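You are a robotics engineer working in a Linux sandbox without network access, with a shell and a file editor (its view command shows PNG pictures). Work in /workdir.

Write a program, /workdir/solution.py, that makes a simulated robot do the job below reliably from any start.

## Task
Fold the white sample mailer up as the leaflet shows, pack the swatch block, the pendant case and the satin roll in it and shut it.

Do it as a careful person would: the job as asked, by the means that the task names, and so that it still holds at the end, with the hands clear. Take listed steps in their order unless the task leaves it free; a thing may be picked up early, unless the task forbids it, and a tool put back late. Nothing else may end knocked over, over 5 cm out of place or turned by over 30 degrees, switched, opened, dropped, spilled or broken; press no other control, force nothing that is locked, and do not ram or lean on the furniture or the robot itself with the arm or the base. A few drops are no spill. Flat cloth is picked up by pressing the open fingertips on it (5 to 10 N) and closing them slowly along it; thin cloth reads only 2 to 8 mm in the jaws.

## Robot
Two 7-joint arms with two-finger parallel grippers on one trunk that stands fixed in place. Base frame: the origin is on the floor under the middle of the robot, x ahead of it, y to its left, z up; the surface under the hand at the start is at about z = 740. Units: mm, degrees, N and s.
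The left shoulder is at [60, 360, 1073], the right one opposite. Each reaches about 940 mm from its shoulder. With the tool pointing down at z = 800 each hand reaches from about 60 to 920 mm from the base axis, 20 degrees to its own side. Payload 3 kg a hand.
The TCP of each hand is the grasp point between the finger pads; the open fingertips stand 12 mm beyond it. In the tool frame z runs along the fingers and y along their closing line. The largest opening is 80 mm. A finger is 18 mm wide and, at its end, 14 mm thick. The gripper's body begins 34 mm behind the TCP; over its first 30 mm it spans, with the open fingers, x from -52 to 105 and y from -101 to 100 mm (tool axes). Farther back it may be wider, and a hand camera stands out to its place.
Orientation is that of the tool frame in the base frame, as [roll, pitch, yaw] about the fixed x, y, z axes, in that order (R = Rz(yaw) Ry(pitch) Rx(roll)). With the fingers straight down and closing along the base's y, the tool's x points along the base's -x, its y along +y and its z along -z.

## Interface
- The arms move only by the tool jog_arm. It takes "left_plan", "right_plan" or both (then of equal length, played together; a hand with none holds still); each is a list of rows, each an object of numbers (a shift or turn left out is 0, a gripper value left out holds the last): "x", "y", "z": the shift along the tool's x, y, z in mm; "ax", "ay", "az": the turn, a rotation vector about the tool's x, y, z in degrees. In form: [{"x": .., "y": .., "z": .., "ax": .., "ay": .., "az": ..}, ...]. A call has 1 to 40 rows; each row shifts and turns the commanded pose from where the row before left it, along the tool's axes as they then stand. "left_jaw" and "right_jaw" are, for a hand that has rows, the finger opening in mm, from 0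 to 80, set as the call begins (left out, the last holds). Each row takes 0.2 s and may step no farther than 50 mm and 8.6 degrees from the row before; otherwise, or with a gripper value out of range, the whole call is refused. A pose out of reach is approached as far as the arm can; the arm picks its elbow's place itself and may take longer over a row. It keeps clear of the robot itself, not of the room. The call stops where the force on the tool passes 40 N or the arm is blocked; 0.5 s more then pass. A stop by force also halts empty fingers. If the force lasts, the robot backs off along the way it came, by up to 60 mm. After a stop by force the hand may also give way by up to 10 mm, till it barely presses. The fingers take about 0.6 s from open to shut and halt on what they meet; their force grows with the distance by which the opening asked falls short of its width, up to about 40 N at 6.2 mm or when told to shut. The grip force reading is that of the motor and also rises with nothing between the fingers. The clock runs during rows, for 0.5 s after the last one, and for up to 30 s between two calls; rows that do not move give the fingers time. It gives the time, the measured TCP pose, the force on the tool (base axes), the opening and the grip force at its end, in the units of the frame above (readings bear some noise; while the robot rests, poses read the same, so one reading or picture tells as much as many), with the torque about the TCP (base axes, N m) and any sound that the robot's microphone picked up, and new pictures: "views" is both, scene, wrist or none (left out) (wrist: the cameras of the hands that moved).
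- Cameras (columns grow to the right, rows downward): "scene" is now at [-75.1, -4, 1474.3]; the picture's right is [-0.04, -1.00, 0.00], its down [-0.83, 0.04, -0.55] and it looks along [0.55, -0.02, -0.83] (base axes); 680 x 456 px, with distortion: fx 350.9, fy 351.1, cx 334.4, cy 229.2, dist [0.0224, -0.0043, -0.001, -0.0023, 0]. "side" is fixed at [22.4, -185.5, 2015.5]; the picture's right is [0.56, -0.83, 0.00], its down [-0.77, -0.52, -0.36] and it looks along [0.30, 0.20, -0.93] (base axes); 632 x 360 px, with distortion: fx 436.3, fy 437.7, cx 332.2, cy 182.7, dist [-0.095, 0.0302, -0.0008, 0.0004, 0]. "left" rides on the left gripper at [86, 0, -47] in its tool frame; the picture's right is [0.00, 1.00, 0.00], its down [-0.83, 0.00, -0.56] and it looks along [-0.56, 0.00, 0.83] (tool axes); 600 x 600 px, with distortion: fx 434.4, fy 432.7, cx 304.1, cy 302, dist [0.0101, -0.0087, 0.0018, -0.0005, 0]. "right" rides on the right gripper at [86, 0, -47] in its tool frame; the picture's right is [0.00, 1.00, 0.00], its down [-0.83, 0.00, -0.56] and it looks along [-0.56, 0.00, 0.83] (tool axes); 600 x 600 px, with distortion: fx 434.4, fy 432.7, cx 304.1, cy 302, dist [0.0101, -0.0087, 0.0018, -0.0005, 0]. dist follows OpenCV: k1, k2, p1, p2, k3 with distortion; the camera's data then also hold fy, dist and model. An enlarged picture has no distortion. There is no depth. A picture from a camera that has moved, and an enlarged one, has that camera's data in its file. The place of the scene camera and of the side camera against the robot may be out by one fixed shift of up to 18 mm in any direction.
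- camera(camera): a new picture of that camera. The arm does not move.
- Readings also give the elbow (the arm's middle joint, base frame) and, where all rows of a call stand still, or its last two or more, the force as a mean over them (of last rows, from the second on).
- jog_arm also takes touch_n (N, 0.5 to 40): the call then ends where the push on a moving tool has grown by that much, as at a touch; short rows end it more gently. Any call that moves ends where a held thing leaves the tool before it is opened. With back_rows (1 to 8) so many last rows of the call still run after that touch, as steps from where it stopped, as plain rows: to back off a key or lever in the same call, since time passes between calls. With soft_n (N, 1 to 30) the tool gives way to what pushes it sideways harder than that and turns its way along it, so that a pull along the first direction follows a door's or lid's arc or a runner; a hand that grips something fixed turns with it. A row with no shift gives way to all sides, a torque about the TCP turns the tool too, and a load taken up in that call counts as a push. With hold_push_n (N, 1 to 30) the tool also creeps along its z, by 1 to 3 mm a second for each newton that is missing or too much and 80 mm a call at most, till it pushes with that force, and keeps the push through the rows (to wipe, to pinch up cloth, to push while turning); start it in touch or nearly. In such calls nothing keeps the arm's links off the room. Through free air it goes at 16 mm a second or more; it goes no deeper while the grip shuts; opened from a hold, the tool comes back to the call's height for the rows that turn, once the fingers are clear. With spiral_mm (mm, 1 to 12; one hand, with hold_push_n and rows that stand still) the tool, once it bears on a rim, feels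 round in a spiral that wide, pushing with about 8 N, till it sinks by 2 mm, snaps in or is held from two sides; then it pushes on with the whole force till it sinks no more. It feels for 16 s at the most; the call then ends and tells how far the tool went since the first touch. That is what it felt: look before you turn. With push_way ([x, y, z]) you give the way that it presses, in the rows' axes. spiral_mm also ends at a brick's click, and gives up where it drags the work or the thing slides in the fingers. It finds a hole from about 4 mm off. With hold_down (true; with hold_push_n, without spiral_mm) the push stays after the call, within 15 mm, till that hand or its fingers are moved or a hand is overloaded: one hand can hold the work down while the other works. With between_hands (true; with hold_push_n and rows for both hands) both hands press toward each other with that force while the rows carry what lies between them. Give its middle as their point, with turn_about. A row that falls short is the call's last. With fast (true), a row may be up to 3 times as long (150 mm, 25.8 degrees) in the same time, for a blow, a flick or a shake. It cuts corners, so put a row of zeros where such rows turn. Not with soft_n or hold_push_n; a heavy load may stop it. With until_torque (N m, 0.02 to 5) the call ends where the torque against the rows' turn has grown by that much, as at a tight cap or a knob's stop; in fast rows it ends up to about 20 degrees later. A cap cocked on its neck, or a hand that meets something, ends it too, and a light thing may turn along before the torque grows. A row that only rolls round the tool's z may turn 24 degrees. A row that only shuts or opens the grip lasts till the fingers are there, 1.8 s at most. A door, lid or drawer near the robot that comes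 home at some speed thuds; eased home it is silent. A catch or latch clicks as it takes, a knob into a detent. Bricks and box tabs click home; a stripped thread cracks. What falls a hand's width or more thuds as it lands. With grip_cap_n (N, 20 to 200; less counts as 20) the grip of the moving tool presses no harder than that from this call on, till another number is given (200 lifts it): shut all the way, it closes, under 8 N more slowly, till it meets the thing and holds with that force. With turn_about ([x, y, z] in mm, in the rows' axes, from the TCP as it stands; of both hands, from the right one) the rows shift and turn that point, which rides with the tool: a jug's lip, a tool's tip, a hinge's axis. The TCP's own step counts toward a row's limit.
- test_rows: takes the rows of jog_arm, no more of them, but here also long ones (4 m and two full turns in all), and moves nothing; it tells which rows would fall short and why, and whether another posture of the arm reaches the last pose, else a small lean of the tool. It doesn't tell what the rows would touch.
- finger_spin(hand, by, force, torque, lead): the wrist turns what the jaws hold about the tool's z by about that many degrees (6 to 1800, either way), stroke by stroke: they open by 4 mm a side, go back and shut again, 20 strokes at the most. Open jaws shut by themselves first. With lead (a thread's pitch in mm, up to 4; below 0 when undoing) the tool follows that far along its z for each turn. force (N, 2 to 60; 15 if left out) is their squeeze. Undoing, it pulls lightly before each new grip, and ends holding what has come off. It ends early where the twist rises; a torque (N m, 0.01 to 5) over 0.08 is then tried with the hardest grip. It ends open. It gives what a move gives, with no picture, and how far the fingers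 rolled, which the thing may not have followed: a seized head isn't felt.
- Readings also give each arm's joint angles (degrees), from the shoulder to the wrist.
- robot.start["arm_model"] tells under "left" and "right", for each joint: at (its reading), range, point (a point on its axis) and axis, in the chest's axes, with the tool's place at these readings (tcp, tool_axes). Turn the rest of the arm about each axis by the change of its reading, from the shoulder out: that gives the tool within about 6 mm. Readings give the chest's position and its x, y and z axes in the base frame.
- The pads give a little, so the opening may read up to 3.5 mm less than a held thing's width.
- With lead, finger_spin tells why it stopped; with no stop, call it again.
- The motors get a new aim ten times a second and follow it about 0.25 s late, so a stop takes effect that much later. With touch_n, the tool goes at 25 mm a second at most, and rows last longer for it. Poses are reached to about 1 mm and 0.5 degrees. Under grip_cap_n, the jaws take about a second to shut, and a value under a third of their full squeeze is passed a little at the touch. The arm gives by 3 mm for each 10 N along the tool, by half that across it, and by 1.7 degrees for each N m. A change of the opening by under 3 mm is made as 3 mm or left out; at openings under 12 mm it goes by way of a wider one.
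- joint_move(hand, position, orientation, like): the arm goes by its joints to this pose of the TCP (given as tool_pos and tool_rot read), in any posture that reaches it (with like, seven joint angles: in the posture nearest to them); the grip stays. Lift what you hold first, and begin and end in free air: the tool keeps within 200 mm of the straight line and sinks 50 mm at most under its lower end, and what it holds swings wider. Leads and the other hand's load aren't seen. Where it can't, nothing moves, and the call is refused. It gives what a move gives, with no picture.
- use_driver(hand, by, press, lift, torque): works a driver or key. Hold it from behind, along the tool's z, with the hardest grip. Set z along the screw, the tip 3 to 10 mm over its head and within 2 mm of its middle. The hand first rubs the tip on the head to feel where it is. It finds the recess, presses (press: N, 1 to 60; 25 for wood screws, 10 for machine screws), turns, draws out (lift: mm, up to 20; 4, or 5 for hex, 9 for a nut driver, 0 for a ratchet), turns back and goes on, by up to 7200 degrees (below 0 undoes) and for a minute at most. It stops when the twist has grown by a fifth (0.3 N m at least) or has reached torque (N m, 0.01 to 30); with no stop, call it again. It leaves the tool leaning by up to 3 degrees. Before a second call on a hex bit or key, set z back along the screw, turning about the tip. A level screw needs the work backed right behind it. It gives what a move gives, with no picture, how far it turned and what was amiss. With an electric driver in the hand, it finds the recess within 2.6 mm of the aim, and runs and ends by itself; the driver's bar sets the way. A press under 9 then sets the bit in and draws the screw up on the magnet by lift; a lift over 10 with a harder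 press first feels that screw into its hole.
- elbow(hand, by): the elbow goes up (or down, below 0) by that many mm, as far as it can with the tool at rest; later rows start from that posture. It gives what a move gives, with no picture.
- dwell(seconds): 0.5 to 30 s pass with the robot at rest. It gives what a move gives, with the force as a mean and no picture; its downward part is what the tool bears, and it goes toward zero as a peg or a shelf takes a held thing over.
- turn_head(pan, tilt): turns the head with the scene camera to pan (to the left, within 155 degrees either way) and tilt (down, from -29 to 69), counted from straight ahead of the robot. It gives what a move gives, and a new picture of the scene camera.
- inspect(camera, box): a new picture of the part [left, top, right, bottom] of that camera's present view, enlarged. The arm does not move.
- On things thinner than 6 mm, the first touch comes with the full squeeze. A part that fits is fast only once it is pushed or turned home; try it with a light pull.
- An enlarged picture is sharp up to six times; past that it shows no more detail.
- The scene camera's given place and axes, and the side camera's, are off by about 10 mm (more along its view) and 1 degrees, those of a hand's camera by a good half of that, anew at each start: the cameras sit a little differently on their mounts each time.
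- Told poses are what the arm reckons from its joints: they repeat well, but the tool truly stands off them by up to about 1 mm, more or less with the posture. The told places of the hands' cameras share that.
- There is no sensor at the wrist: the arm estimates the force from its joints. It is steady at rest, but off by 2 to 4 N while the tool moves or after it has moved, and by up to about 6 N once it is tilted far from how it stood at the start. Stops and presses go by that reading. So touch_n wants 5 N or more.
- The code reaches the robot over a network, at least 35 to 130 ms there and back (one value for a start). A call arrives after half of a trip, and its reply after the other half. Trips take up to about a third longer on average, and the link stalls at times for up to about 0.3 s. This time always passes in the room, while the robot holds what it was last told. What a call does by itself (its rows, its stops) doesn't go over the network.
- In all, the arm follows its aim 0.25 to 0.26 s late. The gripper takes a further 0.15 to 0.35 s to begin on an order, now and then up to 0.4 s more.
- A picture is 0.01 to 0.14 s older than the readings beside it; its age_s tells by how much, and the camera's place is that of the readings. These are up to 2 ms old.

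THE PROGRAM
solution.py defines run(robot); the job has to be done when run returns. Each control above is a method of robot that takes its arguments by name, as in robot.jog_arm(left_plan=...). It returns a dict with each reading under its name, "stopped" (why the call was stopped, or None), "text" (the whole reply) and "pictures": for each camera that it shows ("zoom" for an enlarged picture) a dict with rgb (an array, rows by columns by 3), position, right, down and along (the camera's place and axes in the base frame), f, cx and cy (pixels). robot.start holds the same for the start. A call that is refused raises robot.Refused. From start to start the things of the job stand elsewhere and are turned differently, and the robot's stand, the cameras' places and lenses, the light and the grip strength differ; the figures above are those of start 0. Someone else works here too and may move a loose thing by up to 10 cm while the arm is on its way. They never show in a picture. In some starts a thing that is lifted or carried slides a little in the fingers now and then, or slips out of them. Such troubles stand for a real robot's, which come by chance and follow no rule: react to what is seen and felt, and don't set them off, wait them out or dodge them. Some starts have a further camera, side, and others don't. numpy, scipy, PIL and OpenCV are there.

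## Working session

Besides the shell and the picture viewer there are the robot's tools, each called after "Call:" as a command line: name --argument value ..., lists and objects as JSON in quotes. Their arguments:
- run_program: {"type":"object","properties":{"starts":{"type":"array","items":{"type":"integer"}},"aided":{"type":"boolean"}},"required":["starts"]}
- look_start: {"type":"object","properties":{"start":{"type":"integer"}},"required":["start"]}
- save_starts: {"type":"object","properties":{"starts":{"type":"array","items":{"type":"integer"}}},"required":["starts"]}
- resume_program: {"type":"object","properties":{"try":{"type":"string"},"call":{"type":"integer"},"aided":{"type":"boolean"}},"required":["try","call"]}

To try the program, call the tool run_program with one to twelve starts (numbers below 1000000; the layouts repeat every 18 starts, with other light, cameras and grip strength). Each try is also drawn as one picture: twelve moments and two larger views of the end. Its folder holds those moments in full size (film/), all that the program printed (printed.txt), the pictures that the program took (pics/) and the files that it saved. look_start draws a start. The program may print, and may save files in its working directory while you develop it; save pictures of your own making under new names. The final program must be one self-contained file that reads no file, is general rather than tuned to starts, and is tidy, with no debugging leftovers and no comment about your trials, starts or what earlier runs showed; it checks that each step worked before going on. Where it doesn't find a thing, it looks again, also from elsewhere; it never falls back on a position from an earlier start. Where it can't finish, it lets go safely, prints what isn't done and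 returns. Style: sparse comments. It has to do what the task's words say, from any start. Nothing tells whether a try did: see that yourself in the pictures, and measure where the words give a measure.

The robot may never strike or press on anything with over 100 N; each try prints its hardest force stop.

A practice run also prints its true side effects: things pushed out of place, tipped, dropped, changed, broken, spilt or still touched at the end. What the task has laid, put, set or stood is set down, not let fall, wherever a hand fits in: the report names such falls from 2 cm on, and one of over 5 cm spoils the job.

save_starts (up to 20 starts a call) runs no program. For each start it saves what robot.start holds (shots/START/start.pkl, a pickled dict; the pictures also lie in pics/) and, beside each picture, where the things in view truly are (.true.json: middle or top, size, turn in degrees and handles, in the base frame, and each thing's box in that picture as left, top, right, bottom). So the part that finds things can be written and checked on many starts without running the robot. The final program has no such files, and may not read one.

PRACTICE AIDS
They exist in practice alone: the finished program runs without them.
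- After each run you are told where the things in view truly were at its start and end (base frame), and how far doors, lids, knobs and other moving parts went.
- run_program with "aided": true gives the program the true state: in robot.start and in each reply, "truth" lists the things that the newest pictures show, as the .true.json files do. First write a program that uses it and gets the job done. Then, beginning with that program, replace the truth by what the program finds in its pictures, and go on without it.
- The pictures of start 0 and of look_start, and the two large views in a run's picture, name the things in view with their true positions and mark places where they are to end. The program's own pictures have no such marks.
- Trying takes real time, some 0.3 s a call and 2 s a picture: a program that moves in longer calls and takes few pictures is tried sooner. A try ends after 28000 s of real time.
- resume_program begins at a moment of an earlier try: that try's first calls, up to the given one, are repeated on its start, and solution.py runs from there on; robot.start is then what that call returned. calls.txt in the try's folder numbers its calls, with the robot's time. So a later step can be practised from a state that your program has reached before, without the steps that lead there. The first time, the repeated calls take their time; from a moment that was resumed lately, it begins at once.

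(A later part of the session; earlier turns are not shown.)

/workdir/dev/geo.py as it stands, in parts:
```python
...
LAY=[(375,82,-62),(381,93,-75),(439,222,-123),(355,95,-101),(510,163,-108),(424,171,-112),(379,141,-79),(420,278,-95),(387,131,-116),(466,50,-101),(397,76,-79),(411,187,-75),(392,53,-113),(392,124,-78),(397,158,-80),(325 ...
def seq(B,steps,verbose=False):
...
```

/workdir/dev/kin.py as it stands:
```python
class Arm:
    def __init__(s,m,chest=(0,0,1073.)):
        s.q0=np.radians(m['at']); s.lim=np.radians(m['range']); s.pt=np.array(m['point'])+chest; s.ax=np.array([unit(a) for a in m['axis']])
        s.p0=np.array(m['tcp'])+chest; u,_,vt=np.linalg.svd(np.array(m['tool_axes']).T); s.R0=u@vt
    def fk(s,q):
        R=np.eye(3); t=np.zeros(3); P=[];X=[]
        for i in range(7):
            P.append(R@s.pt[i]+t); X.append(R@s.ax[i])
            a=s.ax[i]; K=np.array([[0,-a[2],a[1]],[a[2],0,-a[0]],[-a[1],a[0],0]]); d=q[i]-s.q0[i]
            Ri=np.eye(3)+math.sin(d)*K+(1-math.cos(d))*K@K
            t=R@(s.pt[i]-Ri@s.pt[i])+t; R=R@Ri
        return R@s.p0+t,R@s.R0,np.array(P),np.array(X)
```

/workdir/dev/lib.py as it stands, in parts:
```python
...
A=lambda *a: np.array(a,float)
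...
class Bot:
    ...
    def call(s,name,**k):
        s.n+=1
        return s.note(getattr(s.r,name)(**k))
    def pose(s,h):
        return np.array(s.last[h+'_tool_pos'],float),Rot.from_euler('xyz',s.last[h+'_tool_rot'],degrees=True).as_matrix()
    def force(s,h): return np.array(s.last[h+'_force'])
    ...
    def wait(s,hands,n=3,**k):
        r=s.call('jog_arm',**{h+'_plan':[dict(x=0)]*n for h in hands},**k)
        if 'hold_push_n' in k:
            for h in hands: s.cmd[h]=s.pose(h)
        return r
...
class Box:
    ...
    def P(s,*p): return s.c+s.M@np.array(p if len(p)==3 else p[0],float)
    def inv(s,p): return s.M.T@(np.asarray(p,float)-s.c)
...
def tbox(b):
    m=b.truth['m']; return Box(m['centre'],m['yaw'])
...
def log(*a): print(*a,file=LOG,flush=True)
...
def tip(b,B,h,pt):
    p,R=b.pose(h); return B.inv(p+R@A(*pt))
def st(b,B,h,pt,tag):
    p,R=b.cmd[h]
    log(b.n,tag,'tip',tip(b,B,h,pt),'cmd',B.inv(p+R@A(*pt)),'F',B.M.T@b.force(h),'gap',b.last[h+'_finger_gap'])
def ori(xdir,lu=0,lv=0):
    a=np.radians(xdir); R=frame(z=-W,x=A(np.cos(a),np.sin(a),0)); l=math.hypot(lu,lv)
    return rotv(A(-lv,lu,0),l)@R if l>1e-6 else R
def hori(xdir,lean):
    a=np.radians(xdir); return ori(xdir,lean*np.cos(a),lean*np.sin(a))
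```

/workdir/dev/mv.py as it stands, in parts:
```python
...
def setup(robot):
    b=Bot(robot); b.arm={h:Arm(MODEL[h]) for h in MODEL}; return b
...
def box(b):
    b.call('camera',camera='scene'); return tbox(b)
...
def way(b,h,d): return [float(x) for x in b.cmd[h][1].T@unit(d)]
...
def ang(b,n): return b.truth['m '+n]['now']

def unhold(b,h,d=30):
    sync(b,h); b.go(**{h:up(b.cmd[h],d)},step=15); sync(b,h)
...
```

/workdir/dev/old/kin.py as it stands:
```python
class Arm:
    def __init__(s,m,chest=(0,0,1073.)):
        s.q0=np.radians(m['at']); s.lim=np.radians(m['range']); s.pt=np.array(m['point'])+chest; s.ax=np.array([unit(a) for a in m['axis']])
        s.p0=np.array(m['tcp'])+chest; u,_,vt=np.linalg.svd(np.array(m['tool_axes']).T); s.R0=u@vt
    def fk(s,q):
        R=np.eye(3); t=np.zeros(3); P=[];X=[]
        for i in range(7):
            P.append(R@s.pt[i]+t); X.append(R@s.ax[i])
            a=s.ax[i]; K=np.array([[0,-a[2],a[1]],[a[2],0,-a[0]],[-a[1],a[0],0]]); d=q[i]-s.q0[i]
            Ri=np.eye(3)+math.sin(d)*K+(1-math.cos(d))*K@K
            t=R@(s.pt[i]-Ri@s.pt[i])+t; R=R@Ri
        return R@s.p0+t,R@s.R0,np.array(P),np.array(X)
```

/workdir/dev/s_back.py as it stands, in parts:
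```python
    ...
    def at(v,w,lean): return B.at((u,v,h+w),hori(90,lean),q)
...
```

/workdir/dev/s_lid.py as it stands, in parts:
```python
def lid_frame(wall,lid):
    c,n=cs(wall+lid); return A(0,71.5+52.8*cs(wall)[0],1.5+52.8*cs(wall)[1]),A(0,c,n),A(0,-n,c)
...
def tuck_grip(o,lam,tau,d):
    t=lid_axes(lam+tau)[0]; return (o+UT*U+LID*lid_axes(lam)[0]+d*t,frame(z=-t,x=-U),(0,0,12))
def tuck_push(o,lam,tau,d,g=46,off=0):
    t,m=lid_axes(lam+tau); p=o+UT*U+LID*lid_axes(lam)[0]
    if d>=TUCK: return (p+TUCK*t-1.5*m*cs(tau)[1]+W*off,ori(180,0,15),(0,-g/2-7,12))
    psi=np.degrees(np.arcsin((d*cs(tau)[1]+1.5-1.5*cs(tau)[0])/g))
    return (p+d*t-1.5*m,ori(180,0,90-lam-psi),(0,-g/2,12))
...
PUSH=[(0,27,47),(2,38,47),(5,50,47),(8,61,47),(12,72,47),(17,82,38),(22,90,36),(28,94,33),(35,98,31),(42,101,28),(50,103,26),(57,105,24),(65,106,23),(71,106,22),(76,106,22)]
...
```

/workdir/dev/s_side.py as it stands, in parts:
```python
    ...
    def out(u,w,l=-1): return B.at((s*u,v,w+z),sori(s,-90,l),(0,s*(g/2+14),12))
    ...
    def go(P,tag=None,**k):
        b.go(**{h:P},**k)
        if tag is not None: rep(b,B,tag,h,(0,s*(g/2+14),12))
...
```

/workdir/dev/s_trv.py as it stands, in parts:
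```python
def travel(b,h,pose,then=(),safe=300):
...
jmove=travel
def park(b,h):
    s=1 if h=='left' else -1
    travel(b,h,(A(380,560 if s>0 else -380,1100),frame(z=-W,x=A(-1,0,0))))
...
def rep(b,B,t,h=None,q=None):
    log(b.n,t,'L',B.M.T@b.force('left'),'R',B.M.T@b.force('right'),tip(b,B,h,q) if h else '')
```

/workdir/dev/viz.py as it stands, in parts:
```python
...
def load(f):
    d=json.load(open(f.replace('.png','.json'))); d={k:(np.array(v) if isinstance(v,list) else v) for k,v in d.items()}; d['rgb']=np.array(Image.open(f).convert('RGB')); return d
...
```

Call:
run_program --starts '[2]' --aided true

```text
start 2: the program ran to its end; ended at 11 s after 8 calls; force stops 1, the hardest at 40 N; side effects: sample mailer is still touched; picture: runs/078_start2/film.png
truly, at the start (base frame, mm): white sample mailer middle [439.0, 222.0, 741.0], turned -123.0 degrees; swatch block middle [436.0, -219.0, 758.0], turned -139.0 degrees; white sample mailer inside top [442.0, 220.0, 743.0], turned -123.0 degrees; pendant case middle [384.0, -152.0, 758.0], turned -146.0 degrees; satin roll middle [332.0, -85.0, 758.0], turned -142.0 degrees; mailing box lid middle [744.0, -187.0, 900.0], turned to 25.8 degrees (shut 0.0, open 125.0); white sample mailer left back ear middle [594.0, 285.0, 741.0], turned to 0.0 degrees (shut 90.0, open 0.0); white sample mailer left outer wall middle [511.0, 336.0, 741.0], turned to 0.0 degrees (shut 90.0, open 0.0); white sample mailer left wall top middle [528.0, 361.0, 741.0], turned to 0.0 degrees (shut 90.0, open 0.0); white sample mailer left inner wall middle [543.0, 386.0, 741.0], turned to 0.0 degrees (shut 90.0, open 0.0); white sample mailer back wall middle [521.0, 169.0, 741.0], turned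 to -0.0 degrees (shut 90.0, open 0.0); white sample mailer left lid wing middle [668.0, 214.0, 741.0], turned to 0.0 degrees (shut 90.0, open 0.0); mailing box middle [741.0, -187.0, 781.0], turned -83.0 degrees; white sample mailer left front ear middle [431.0, 390.0, 741.0], turned to -0.0 degrees (shut 90.0, open 0.0); white sample mailer lid middle [602.0, 117.0, 741.0], turned to 0.0 degrees (shut 90.0, open 0.0); white sample mailer front wall middle [356.0, 275.0, 741.0], turned to 0.0 degrees (shut 90.0, open 0.0)
truly, at the end (base frame, mm): white sample mailer middle [439.0, 222.0, 741.0], turned -123.0 degrees; swatch block middle [436.0, -219.0, 758.0], turned -139.0 degrees; white sample mailer inside top [442.0, 220.0, 743.0], turned -123.0 degrees; pendant case middle [384.0, -152.0, 758.0], turned -146.0 degrees; satin roll middle [332.0, -85.0, 758.0], turned -142.0 degrees; white sample mailer back wall middle [522.0, 169.0, 741.0], turned to -0.0 degrees (shut 90.0, open 0.0); white sample mailer front wall middle [356.0, 275.0, 742.0], turned to 0.0 degrees (shut 90.0, open 0.0); white sample mailer left outer wall middle [512.0, 336.0, 742.0], turned to 0.0 degrees (shut 90.0, open 0.0); white sample mailer right outer wall middle [366.0, 108.0, 742.0], turned to 0.0 degrees (shut 90.0, open 0.0); white sample mailer left back ear middle [594.0, 285.0, 742.0], turned to 0.0 degrees (shut 90.0, open 0.0); white sample mailer right back ear middle [447.0, 55.0, 742.0], turned to 0.0 degrees (shut 90.0, open 0.0); white sample mailer left wall top middle [528.0, 361.0, 742.0], turned to -0.0 degrees (shut 90.0, open 0.0); white sample mailer right wall top middle [350.0, 83.0, 742.0], turned to -0.0 degrees (shut 90.0, open 0.0); white sample mailer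 lid middle [603.0, 117.0, 742.0], turned to 0.0 degrees (shut 90.0, open 0.0); white sample mailer left front ear middle [431.0, 390.0, 742.0], turned to 0.0 degrees (shut 90.0, open 0.0); white sample mailer right front ear middle [284.0, 159.0, 742.0], turned to 0.0 degrees (shut 90.0, open 0.0)
truly, parts that move: mailing box lid turns from 0 (shut) to 125 (open) degrees: 25.8 at the start, 25.8 to 25.8 on the way, 25.8 at the end; white sample mailer left back ear turns from 90 (shut) to 0 (open) degrees: 0 at the start, 0 to 0 on the way, 0 at the end; white sample mailer left outer wall turns from 90 (shut) to 0 (open) degrees: 0 at the start, 0 to 0 on the way, 0 at the end; white sample mailer left wall top turns from 90 (shut) to 0 (open) degrees: 0 at the start, 0 to 0 on the way, -0 at the end; white sample mailer left inner wall turns from 90 (shut) to 0 (open) degrees: 0 at the start, 0 to 0 on the way, 0 at the end; white sample mailer back wall turns from 90 (shut) to 0 (open) degrees: -0 at the start, -0 to -0 on the way, -0 at the end; white sample mailer left lid wing turns from 90 (shut) to 0 (open) degrees: 0 at the start, 0 to 0 on the way, 0 at the end; white sample mailer left front ear turns from 90 (shut) to 0 (open) degrees: -0 at the start, -0 to -0 on the way, 0 at the end
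```

```bash
cd /workdir; dev/lg 1
```

```text
== runs/078_start2 8 11.3 s camera
6 down tip [-0.1 19.7  2.7] cmd [-0.1 19.7  2.7] F [ 2.6 -3.5 14. ] gap 80.0
  stopped: 7 stopped in row 3 (left hand): the force on the tool passed its limit at 40 N (the readings are from 
HALT  [439.0, 222.0, 741.0] -123.0
```

```bash
cd /workdir/dev; cat > e32.py <<'E'
def drag(b,B,T,h,xd,n=12):
    R=ori(xd); q=(0,0,12); p=(0,20,3)
    travel(b,h,B.at((0,20,60),R,q),[B.at(p,R,q),T.at(p,R,q)])
    b.go(**{h:B.at((0,20,12),R,q)}); b.go(**{h:B.at((0,20,2),R,q)},step=3)
    b.wait([h],4,hold_push_n=n); st(b,B,h,q,'down')
    z=b.pose(h)[0][2]; t=0
    for dt,step,turn,n in ((.05,1,.4,8),(.05,1,.4,8),(.1,2,.8,8),(.1,2,.8,8),(.1,2,.8,14),(.1,3,1.2,8),(.1,3,1.2,14),(.2,5,2,8),(.2,5,2,14)):
        t+=dt; K=Box(B.c+(T.c-B.c)*t,B.yaw+(T.yaw-B.yaw)*t); P=K.at(p,R,q); P[0][2]=b.pose(h)[0][2]
        b.go(**{h:P},step=step,turn=turn,hold_push_n=n); b.call('camera',camera='scene'); m=b.truth['m']; log(t,step,n,K.inv(m['centre']),m['yaw']-K.yaw,b.force(h),b.last[h+'_torque'],tip(b,K,h,q))
    unhold(b,h,60)
def run(robot):
    b=setup(robot); B=tbox(b)
    park(b,'right')
    drag(b,B,Box((520,120),-75),'left',-150)
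E
./mk.sh s_front.py s_back.py s_side.py s_pack.py s_lid.py s_trv.py e32.py
```

```text
(no output)
```

Call:
run_program --starts '[2]' --aided true

```text
start 2: the program ran to its end; ended at 18 s after 14 calls; force stops 1, the hardest at 40 N; side effects: sample mailer is still touched; picture: runs/079_start2/film.png
truly, at the start (base frame, mm): white sample mailer middle [439.0, 222.0, 741.0], turned -123.0 degrees; swatch block middle [436.0, -219.0, 758.0], turned -139.0 degrees; white sample mailer inside top [442.0, 220.0, 743.0], turned -123.0 degrees; pendant case middle [384.0, -152.0, 758.0], turned -146.0 degrees; satin roll middle [332.0, -85.0, 758.0], turned -142.0 degrees; mailing box lid middle [744.0, -187.0, 900.0], turned to 25.8 degrees (shut 0.0, open 125.0); white sample mailer left back ear middle [594.0, 285.0, 741.0], turned to 0.0 degrees (shut 90.0, open 0.0); white sample mailer left outer wall middle [511.0, 336.0, 741.0], turned to 0.0 degrees (shut 90.0, open 0.0); white sample mailer left wall top middle [528.0, 361.0, 741.0], turned to 0.0 degrees (shut 90.0, open 0.0); white sample mailer left inner wall middle [543.0, 386.0, 741.0], turned to 0.0 degrees (shut 90.0, open 0.0); white sample mailer back wall middle [521.0, 169.0, 741.0], turned to -0.0 degrees (shut 90.0, open 0.0); white sample mailer left lid wing middle [668.0, 214.0, 741.0], turned to 0.0 degrees (shut 90.0, open 0.0); mailing box middle [741.0, -187.0, 781.0], turned -83.0 degrees; white sample mailer left front ear middle [431.0, 390.0, 741.0], turned to -0.0 degrees (shut 90.0, open 0.0); white sample mailer lid middle [602.0, 117.0, 741.0], turned to 0.0 degrees (shut 90.0, open 0.0); white sample mailer front wall middle [356.0, 275.0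, 741.0], turned to 0.0 degrees (shut 90.0, open 0.0)
truly, at the end (base frame, mm): white sample mailer middle [445.0, 213.0, 741.0], turned -121.0 degrees; swatch block middle [436.0, -219.0, 758.0], turned -139.0 degrees; white sample mailer inside top [448.0, 211.0, 743.0], turned -121.0 degrees; pendant case middle [384.0, -152.0, 758.0], turned -146.0 degrees; satin roll middle [332.0, -85.0, 758.0], turned -142.0 degrees; white sample mailer back wall middle [530.0, 163.0, 741.0], turned to 0.0 degrees (shut 90.0, open 0.0); white sample mailer front wall middle [361.0, 263.0, 742.0], turned to 0.1 degrees (shut 90.0, open 0.0); white sample mailer right outer wall middle [376.0, 97.0, 742.0], turned to 0.0 degrees (shut 90.0, open 0.0); white sample mailer left outer wall middle [514.0, 329.0, 742.0], turned to 0.0 degrees (shut 90.0, open 0.0); white sample mailer right back ear middle [459.0, 46.0, 742.0], turned to 0.0 degrees (shut 90.0, open 0.0); white sample mailer left back ear middle [598.0, 282.0, 742.0], turned to 0.0 degrees (shut 90.0, open 0.0); white sample mailer lid middle [612.0, 114.0, 741.0], turned to -0.0 degrees (shut 90.0, open 0.0); white sample mailer right wall top middle [361.0, 71.0, 742.0], turned to -0.0 degrees (shut 90.0, open 0.0); white sample mailer left wall top middle [529.0, 355.0, 742.0], turned to -0.0 degrees (shut 90.0, open 0.0); white sample mailer right front ear middle [292.0, 145.0, 742.0], turned to 0.0 degrees (shut 90.0, open 0.0); white sample mailer right inner wall middle [346.0, 46.0, 742.0], turned to -0.0 degrees (shut 90.0, open 0.0)
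truly, parts that move: mailing box lid turns from 0 (shut) to 125 (open) degrees: 25.8 at the start, 25.8 to 25.8 on the way, 25.8 at the end; white sample mailer left back ear turns from 90 (shut) to 0 (open) degrees: 0 at the start, 0 to 0 on the way, 0 at the end; white sample mailer left outer wall turns from 90 (shut) to 0 (open) degrees: 0 at the start, 0 to 0 on the way, 0 at the end; white sample mailer left wall top turns from 90 (shut) to 0 (open) degrees: 0 at the start, 0 to 0 on the way, -0 at the end; white sample mailer left inner wall turns from 90 (shut) to 0 (open) degrees: 0 at the start, 0 to 0 on the way, 0 at the end; white sample mailer back wall turns from 90 (shut) to 0 (open) degrees: -0 at the start, -0 to -0 on the way, 0 at the end; white sample mailer left lid wing turns from 90 (shut) to 0 (open) degrees: 0 at the start, 0 to 0 on the way, 0 at the end; white sample mailer left front ear turns from 90 (shut) to 0 (open) degrees: -0 at the start, -0 to -0 on the way, 0 at the end
```

```bash
cd /workdir; dev/lg 1
```

```text
== runs/079_start2 14 17.8 s camera
6 down tip [-0.1 19.7  2.7] cmd [-0.1 19.7  2.7] F [ 2.6 -3.5 14. ] gap 80.0
0.05 1 8 [-1.1 -4.2  1. ] -1.4000000000000057 [-3.8  2.5  9.3] [0.02, 0.06, -0.15] [-0.5 20.   2.9]
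0.1 1 8 [-2.6 -8.3  1. ] -3.799999999999997 [-3.7  3.6 11.6] [-0.02, -0.02, -0.32] [-0.1 19.6  2.7]
0.2 2 8 [ -6.9 -15.2   1. ] -7.599999999999994 [-3.5  4.1  8.3] [-0.04, 0.12, -0.14] [-0.1 20.7  3. ]
  stopped: 13 stopped in row 5 (left hand): the force on the tool passed its limit at 40 N (the readings are from 
HALT  [445.0, 213.0, 741.0] -121.0
```

```bash
cd /workdir/dev; cat > t10.py <<'E'
exec(open('geo.py').read())
def cs(a): return np.cos(np.radians(a)),np.sin(np.radians(a))
def steps(s,xd,u,hx,hl):
    h='right' if s>0 else 'left'; o='left' if s>0 else 'right'
    RL=ori(hx,0,hl); H=((-s*25,15,3),RL,(0,0,12),80); k=1 if xd==0 else -1
    q=(0,-14*k,12); out=[]
    def arc(a,r,lv=0): return ((u,-71.5-r*cs(a)[0],r*cs(a)[1]),ori(xd,k*min(12,max(0,a-45)*.3),lv),q,0)
    for x in (((u+s*60,-150,150),ori(xd),q,0),((u,-130,0),ori(xd),q,0),arc(45,48),arc(90,44,-12),arc(130,43,-12)): out.append(({}, {h:x,o:H}))
    return out
for i,(x,y,yaw) in enumerate(LAY):
    B=Box((x,y),yaw); print(i,x,y,yaw)
    for s,xd,u,hx in ((1,0,40,-90),(-1,180,-40,-90),(-1,0,-40,-90),(-1,0,-40,90),(-1,0,40,90)):
        if yaw>-95 and s<0: continue
        print('    ',s,xd,u,hx,seq(B,steps(s,xd,u,hx,35)))
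E
time python3 t10.py
```

```text
0 375 82 -62
     1 0 40 -90 lim 9 aa 32 hh 8 card 9 tab 12 arm 89 liml 37 limr 9
1 381 93 -75
     1 0 40 -90 lim 12 aa 31 hh 8 card 9 tab 12 arm 89 liml 42 limr 12
2 439 222 -123
     1 0 40 -90 lim 51 aa 31 hh 8 card 9 tab 12 arm 89 liml 51 limr 51
     -1 180 -40 -90 lim 0 aa 54 hh 9 card 9 tab 12 arm 89 liml 0 limr 46
     -1 0 -40 -90 lim 0 aa 39 hh -3 card 9 tab 12 arm 89 liml 0 limr 46
     -1 0 -40 90 lim 0 aa 41 hh 4 card -10 tab -12 arm 89 liml 0 limr 46
     -1 0 40 90 lim -123 aa 31 hh -5 card -10 tab -12 arm 89 liml -123 limr 46
3 355 95 -101
     1 0 40 -90 lim 19 aa 29 hh 8 card 9 tab 12 arm 89 liml 45 limr 19
     -1 180 -40 -90 lim -345 aa 39 hh 9 card 9 tab 12 arm 89 liml -345 limr 60
     -1 0 -40 -90 lim -179 aa 37 hh -3 card 9 tab 12 arm 89 liml -179 limr 60
     -1 0 -40 90 lim -179 aa 38 hh 4 card -10 tab -12 arm 89 liml -179 limr 60
     -1 0 40 90 lim -37 aa 29 hh -5 card -10 tab -12 arm 89 liml -37 limr 60
4 510 163 -108
     1 0 40 -90 lim 44 aa 30 hh 8 card 9 tab 12 arm 89 liml 56 limr 44
     -1 180 -40 -90 lim 5 aa 51 hh 9 card 9 tab 12 arm 89 liml 5 limr 38
     -1 0 -40 -90 lim 5 aa 39 hh -3 card 9 tab 12 arm 89 liml 5 limr 38
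     -1 0 -40 90 lim 5 aa 41 hh 4 card -10 tab -12 arm 89 liml 5 limr 38
     -1 0 40 90 lim 5 aa 29 hh -5 card -10 tab -12 arm 89 liml 5 limr 38
5 424 171 -112
     1 0 40 -90 lim 43 aa 30 hh 8 card 9 tab 12 arm 89 liml 52 limr 43
     -1 180 -40 -90 lim -121 aa 52 hh 9 card 9 tab 12 arm 89 liml -121 limr 50
     -1 0 -40 -90 lim -127 aa 39 hh -3 card 9 tab 12 arm 89 liml -127 limr 50
     -1 0 -40 90 lim -127 aa 41 hh 4 card -10 tab -12 arm 89 liml -127 limr 50
     -1 0 40 90 lim -71 aa 29 hh -5 card -10 tab -12 arm 89 liml -71 limr 50
6 379 141 -79
     1 0 40 -90 lim 20 aa 30 hh 8 card 9 tab 12 arm 89 liml 39 limr 20
7 420 278 -95
     1 0 40 -90 lim 43 aa 30 hh 8 card 9 tab 12 arm 89 liml 43 limr 48
     -1 180 -40 -90 lim -254 aa 54 hh 9 card 9 tab 12 arm 89 liml -254 limr 25
     -1 0 -40 -90 lim -279 aa 39 hh -3 card 9 tab 12 arm 89 liml -279 limr 25
     -1 0 -40 90 lim -279 aa 41 hh 4 card -10 tab -12 arm 89 liml -279 limr 25
     -1 0 40 90 lim -204 aa 26 hh -5 card -10 tab -12 arm 89 liml -204 limr 25
8 387 131 -116
     1 0 40 -90 lim 35 aa 30 hh 8 card 9 tab 12 arm 89 liml 49 limr 35
     -1 180 -40 -90 lim -180 aa 47 hh 9 card 9 tab 12 arm 89 liml -180 limr 58
     -1 0 -40 -90 lim -162 aa 39 hh -3 card 9 tab 12 arm 89 liml -162 limr 58
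     -1 0 -40 90 lim -162 aa 41 hh 4 card -10 tab -12 arm 89 liml -162 limr 57
     -1 0 40 90 lim -84 aa 29 hh -5 card -10 tab -12 arm 89 liml -84 limr 57
9 466 50 -101
     1 0 40 -90 lim 20 aa 29 hh 8 card 9 tab 12 arm 89 liml 56 limr 20
     -1 180 -40 -90 lim 4 aa 38 hh 9 card 9 tab 12 arm 89 liml 4 limr 53
     -1 0 -40 -90 lim 9 aa 36 hh -3 card 9 tab 12 arm 89 liml 9 limr 53
     -1 0 -40 90 lim 9 aa 37 hh 4 card -10 tab -12 arm 89 liml 9 limr 53
     -1 0 40 90 lim 13 aa 29 hh -5 card -10 tab -12 arm 89 liml 13 limr 53
10 397 76 -79
     1 0 40 -90 lim 12 aa 31 hh 8 card 9 tab 12 arm 89 liml 47 limr 12
11 411 187 -75
     1 0 40 -90 lim 30 aa 29 hh 8 card 9 tab 12 arm 89 liml 41 limr 30
12 392 53 -113
     1 0 40 -90 lim 20 aa 29 hh 8 card 9 tab 12 arm 89 liml 59 limr 20
     -1 180 -40 -90 lim -84 aa 39 hh 9 card 9 tab 12 arm 89 liml -84 limr 56
     -1 0 -40 -90 lim -7 aa 37 hh -3 card 9 tab 12 arm 89 liml -7 limr 56
     -1 0 -40 90 lim -7 aa 38 hh 4 card -10 tab -12 arm 89 liml -7 limr 56
     -1 0 40 90 lim 5 aa 29 hh -5 card -10 tab -12 arm 89 liml 5 limr 56
13 392 124 -78
     1 0 40 -90 lim 18 aa 30 hh 8 card 9 tab 12 arm 89 liml 42 limr 18
14 397 158 -80
     1 0 40 -90 lim 25 aa 29 hh 8 card 9 tab 12 arm 89 liml 41 limr 25
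15 325 29 -87
     1 0 40 -90 lim 1 aa 31 hh 8 card 9 tab 12 arm 89 liml 43 limr 1
16 457 211 -110
     1 0 40 -90 lim 48 aa 30 hh 8 card 9 tab 12 arm 89 liml 55 limr 48
     -1 180 -40 -90 lim -50 aa 54 hh 9 card 9 tab 12 arm 89 liml -50 limr 41
     -1 0 -40 -90 lim -56 aa 39 hh -3 card 9 tab 12 arm 89 liml -56 limr 41
     -1 0 -40 90 lim -56 aa 41 hh 4 card -10 tab -12 arm 89 liml -56 limr 41
     -1 0 40 90 lim -73 aa 30 hh -5 card -10 tab -12 arm 89 liml -73 limr 41
17 546 253 -38
     1 0 40 -90 lim 49 aa 35 hh 8 card 9 tab 12 arm 89 liml 54 limr 49
real	0m15.003s
user	0m14.882s
sys	0m0.292s
```

```bash
cd /workdir; cat > dev/pk.py <<'E'
import sys,pickle
from PIL import Image
fs=sys.argv[2:]; H=int(sys.argv[1]); im=[Image.fromarray(pickle.load(open(f,'rb'))['pic']['rgb']).resize((H,H)) for f in fs]
n=len(im); c=n if n<=3 else (n+1)//2 if n<=8 else 4
o=Image.new('RGB',(H*c,H*((n+c-1)//c)))
for i,m in enumerate(im): o.paste(m,(i%c*H,i//c*H))
o.save('/workdir/pics/a.png')
E
ls runs/076_start17/*.pkl | xargs -n1 basename | tr '\n' ' '; cd runs/076_start17; python3 ../../dev/pk.py 480 010_cal.pkl *_front.pkl *_back.pkl *_braced.pkl *_lears.pkl *_rears.pkl *_rside.pkl *_wings.pkl
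```

```text
005_cal.pkl 007_cal.pkl 010_cal.pkl 012_cal.pkl 014_cal.pkl 038_front.pkl 052_carried.pkl 086_back.pkl 100_carried.pkl 110_braced.pkl 127_lears.pkl 146_double.pkl 163_rears.pkl 206_rside.pkl 246_sides.pkl 260_carried.pkl 264_item.pkl 266_near.pkl 271_held.pkl 276_put.pkl 280_item.pkl 282_near.pkl 287_held.pkl 292_put.pkl 296_item.pkl 298_near.pkl 303_held.pkl 308_put.pkl 312_packed.pkl 337_wings.pkl 367_shut.pkl 
```

View /workdir/pics/a.png

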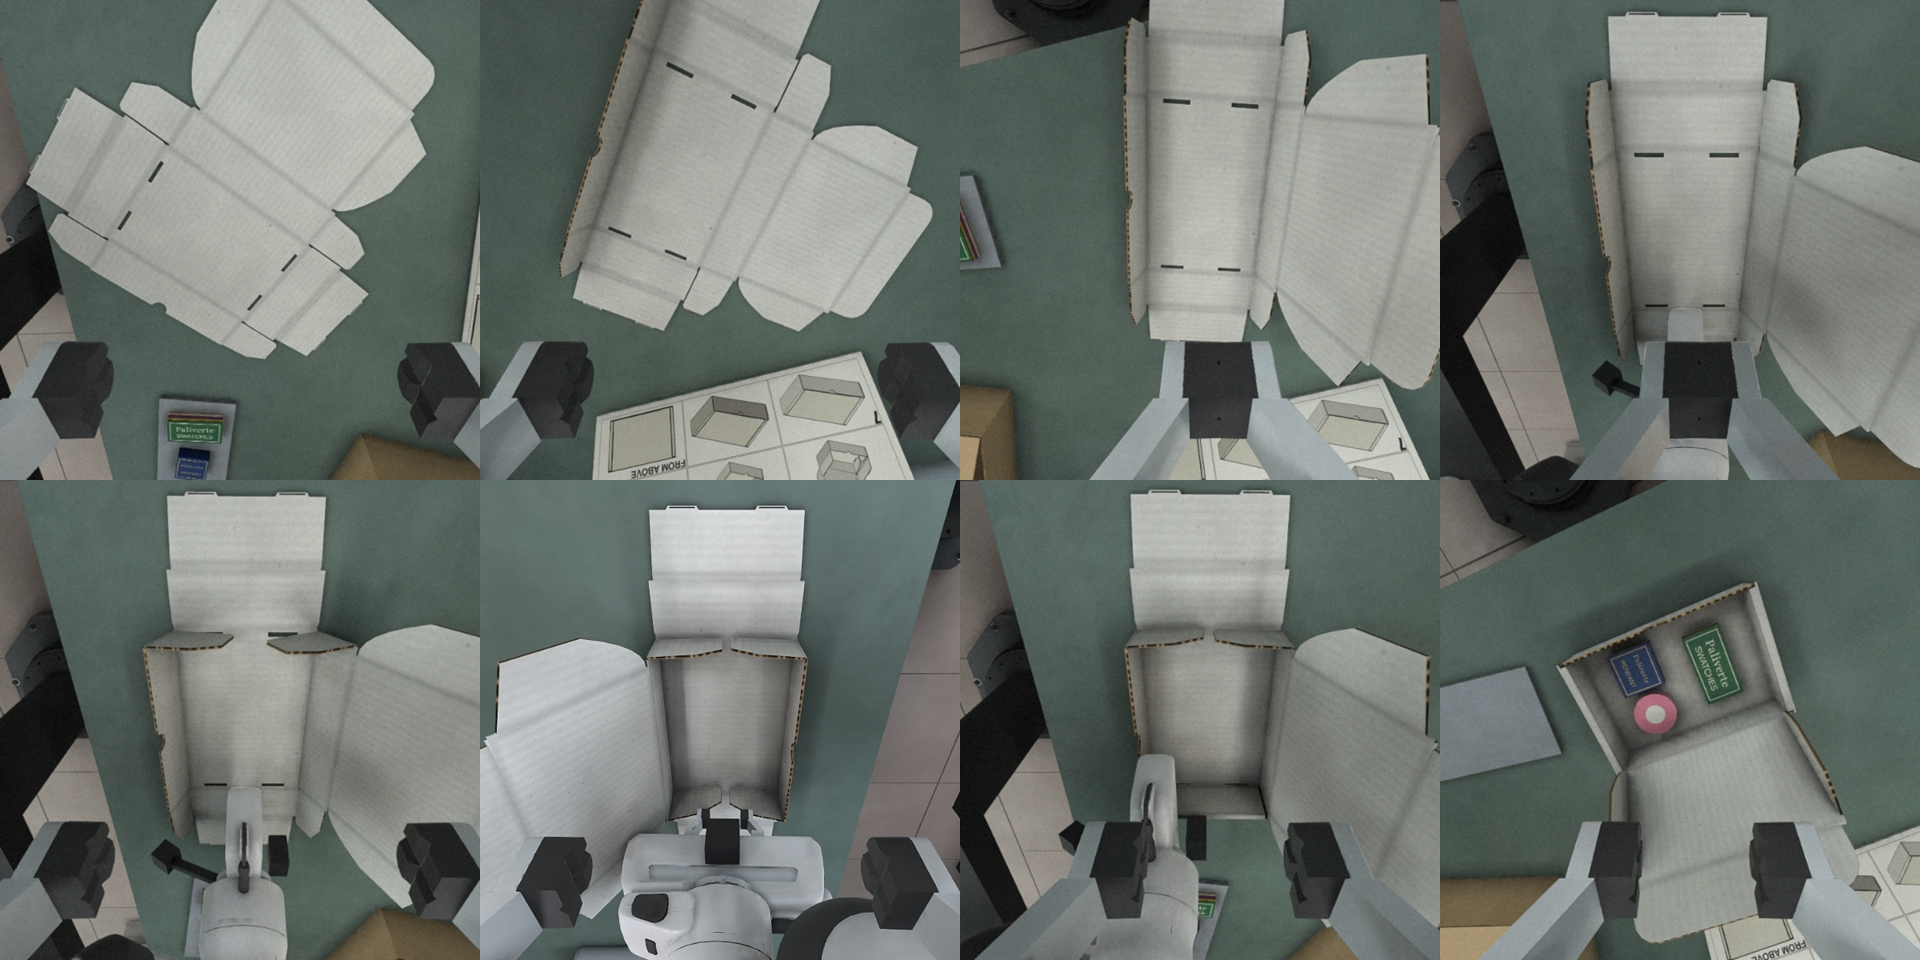

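```bash
cd /workdir/dev; cat > e33.py <<'E'
def run(robot):
    b=setup(robot); B=box(b); park(b,'left'); B=box(b)
    o=lid_frame(ang(b,'back wall'),0)[0]; l0=ang(b,'back wall')+ang(b,'lid')-90; log(l0)
    R=hori(0,42); p=(110.5,0,55)
    jmove(b,'right',B.at((170,0,150),R,(0,0,12)),[B.at(p,R,(0,0,12))]); b.wait(['right'],4,right_jaw=0)
    b.go(right=B.at((110.5,0,65),R,(0,0,12))); b.go(right=B.at((110.5,0,48),R,(0,0,12)),touch_n=6,step=2)
    b.wait(['right'],5,hold_push_n=20,hold_down=True,push_way=way(b,'right',B.M@A(-.05,0,-1))); rep(b,B,'hold','right',(0,0,12))
    def go(f,X,tag=None,jaw=None,**k):
        if jaw is not None: k.update(left_jaw=jaw)
        b.go(left=[B.at(*f(o,*x)) for x in X],**k)
        if tag is not None: b.call('camera',camera='scene'); b.call('camera',camera='left'); rep(b,B,tag); log('    ',ang(b,'lid'),ang(b,'tuck flap'),ang(b,'back wall'),b.last['left_finger_gap'])
    jmove(b,'left',B.at(*tuck_grip(o,l0,0,110)),[B.at(*tuck_grip(o,-4,55,18))]+[B.at(*tuck_push(o,*x)) for x in PUSH[::4]])
    go(tuck_grip,[(l0,0,80),(l0,0,18)],jaw=60)
    go(tuck_grip,[(l0,0,18)]*8,'grip',jaw=0,grip_cap_n=20)
    for top in (10,20,30):
        go(tuck_grip,[(a,0,18) for a in np.linspace(l0,top,8)],top)
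        go(tuck_grip,[(a,0,18) for a in np.linspace(top,0,6)])
        go(tuck_grip,[(0,0,18)]*5,'open',jaw=80); l0=ang(b,'back wall')+ang(b,'lid')-90
        go(tuck_grip,[(l0,0,18)]); go(tuck_grip,[(l0,0,18)]*9,'grip',jaw=0)
E
./mk.sh s_front.py s_back.py s_side.py s_pack.py s_lid.py s_trv.py e33.py
```

```text
(no output)
```

Call:
resume_program --try "076_start17" --call 337 --aided true

```text
start 17: the program ran to its end; ended at 653 s after 47 calls; force stops 0; side effects: sample mailer flap is still touched; sample mailer right side is still touched; sample mailer right roll is still touched; picture: runs/080_start17/film.png
truly, at the start (base frame, mm): white sample mailer middle [546.0, 253.0, 741.0], turned -38.0 degrees; swatch block middle [504.0, -56.0, 758.0], turned -5.0 degrees; white sample mailer inside top [548.0, 256.0, 743.0], turned -38.0 degrees; pendant case middle [492.0, -140.0, 758.0], turned -12.0 degrees; satin roll middle [479.0, -225.0, 758.0], turned -8.0 degrees; white sample mailer back wall middle [607.0, 330.0, 741.0], turned to -0.0 degrees (shut 90.0, open 0.0); sample board middle [492.0, -140.0, 744.0], turned -8.0 degrees; white sample mailer lid middle [666.0, 406.0, 741.0], turned to 0.0 degrees (shut 90.0, open 0.0); white sample mailer left back ear middle [498.0, 414.0, 741.0], turned to 0.0 degrees (shut 90.0, open 0.0); white sample mailer left lid wing middle [577.0, 480.0, 741.0], turned to 0.0 degrees (shut 90.0, open 0.0); white sample mailer left outer wall middle [440.0, 336.0, 741.0], turned to 0.0 degrees (shut 90.0, open 0.0); mailing box lid middle [864.0, -320.0, 900.0], turned to 25.6 degrees (shut 0.0, open 125.0); white sample mailer left wall top middle [416.0, 355.0, 741.0], turned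 to 0.0 degrees (shut 90.0, open 0.0); white sample mailer tuck flap middle [724.0, 478.0, 741.0], turned to 0.0 degrees (shut 90.0, open 0.0); white sample mailer right lid wing middle [760.0, 336.0, 741.0], turned to 0.0 degrees (shut 90.0, open 0.0); white sample mailer left inner wall middle [393.0, 373.0, 741.0], turned to 0.0 degrees (shut 90.0, open 0.0)
truly, at the end (base frame, mm): white sample mailer middle [533.0, 163.0, 741.0], turned -89.0 degrees; swatch block middle [531.0, 205.0, 752.0], turned 1.0 degrees; white sample mailer inside top [537.0, 163.0, 743.0], turned -89.0 degrees; pendant case middle [504.0, 120.0, 752.0], turned -1.0 degrees; satin roll middle [561.0, 119.0, 752.0], turned -10.0 degrees; white sample mailer right wall top middle [534.0, 58.0, 795.0], turned to 88.1 degrees (shut 90.0, open 0.0); white sample mailer right outer wall middle [534.0, 55.0, 768.0], turned to 90.5 degrees (shut 90.0, open 0.0); white sample mailer right inner wall middle [534.0, 62.0, 769.0], turned to 91.1 degrees (shut 90.0, open 0.0); white sample mailer tuck flap middle [599.0, 163.0, 957.0], turned to -0.0 degrees (shut 90.0, open 0.0); white sample mailer right back ear middle [574.0, 58.0, 767.0], turned to 90.0 degrees (shut 90.0, open 0.0); white sample mailer right front ear middle [495.0, 57.0, 767.0], turned to 90.0 degrees (shut 90.0, open 0.0); white sample mailer right lid wing middle [583.0, 68.0, 867.0], turned to 94.4 degrees (shut 90.0, open 0.0); white sample mailer lid middle [602.0, 163.0, 864.0], turned to 1.8 degrees (shut 90.0, open 0.0); white sample mailer back wall middle [605.0, 163.0, 768.0], turned to 90.2 degrees (shut 90.0, open 0.0); white sample mailer front wall middle [462.0, 162.0, 768.0], turned to 90.1 degrees (shut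 90.0, open 0.0); white sample mailer left lid wing middle [581.0, 259.0, 867.0], turned to 93.5 degrees (shut 90.0, open 0.0)
truly, parts that move: white sample mailer back wall turns from 90 (shut) to 0 (open) degrees: -0 at the start, -0 to 134.7 on the way, 90.2 at the end; white sample mailer lid turns from 90 (shut) to 0 (open) degrees: 0 at the start, -35.4 to 27.8 on the way, 1.8 at the end; white sample mailer left back ear turns from 90 (shut) to 0 (open) degrees: 0 at the start, -1 to 172 on the way, 89.6 at the end; white sample mailer left lid wing turns from 90 (shut) to 0 (open) degrees: 0 at the start, -0.2 to 172 on the way, 93.5 at the end; white sample mailer left outer wall turns from 90 (shut) to 0 (open) degrees: 0 at the start, 0 to 90.5 on the way, 89.5 at the end; mailing box lid turns from 0 (shut) to 125 (open) degrees: 25.6 at the start, 25.6 to 25.6 on the way, 25.6 at the end; white sample mailer left wall top turns from 90 (shut) to 0 (open) degrees: 0 at the start, 0 to 99.4 on the way, 89.9 at the end; white sample mailer tuck flap turns from 90 (shut) to 0 (open) degrees: 0 at the start, -1.3 to 4.3 on the way, -0 at the end
```

```bash
cd /workdir; dev/lg 1
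```

```text
== runs/080_start17 384 653.3 s camera
-19.30000000000001
9 hold L [ 2.3 -0.2  0.7] R [ 2.2 -2.5 17.7] [110.2   0.9  53.1]
14 grip L [2.1 0.8 1.2] R [ 4.3 -4.7 22.5] 
     -18.6 -0.3 89.6 2.7
17 10 L [2.2 2.2 0. ] R [ 4.  -3.3 20.7] 
     8.2 0.4 91.4 2.7
21 open L [ 2.3 -0.   1.2] R [ 3.  -3.4 20.2] 
     -1.2 0.1 91.0 79.7
25 grip L [ 2.1 -0.2  0.1] R [ 3.1 -3.1 20.5] 
     -1.3 0.3 90.9 2.7
28 20 L [ 3.1  1.9 -0.5] R [ 2.9 -3.  18.8] 
     17.9 1.0 91.4 2.7
32 open L [ 1.7 -0.3  0.2] R [ 3.1 -2.8 18.5] 
     -0.8 0.1 90.6 79.7
36 grip L [ 1.8 -1.2  0.6] R [ 3.1 -2.7 18.3] 
     -0.8 -0.0 90.5 2.7
39 30 L [2.6 0.8 1.7] R [ 4.4 -1.9 20.7] 
     27.8 1.0 91.5 2.7
43 open L [ 1.9  1.5 -0.5] R [ 3.9 -1.5 20. ] 
     1.8 0.0 90.3 79.7
47 grip L [ 3.  -0.3  0.4] R [ 3.8 -1.3 19.9] 
     1.8 -0.0 90.2 2.7
```

```bash
cd /workdir/runs; python3 ../dev/pk.py 480 076_start17/{264_item,282_near,287_held,308_put}.pkl $(ls 076_start9/*_item.pkl | head -1) $(ls 076_start9/*_near.pkl | tail -1) $(ls 076_start9/*_held.pkl | tail -1) $(ls 076_start9/*_put.pkl | tail -1)
```

```text
(no output)
```

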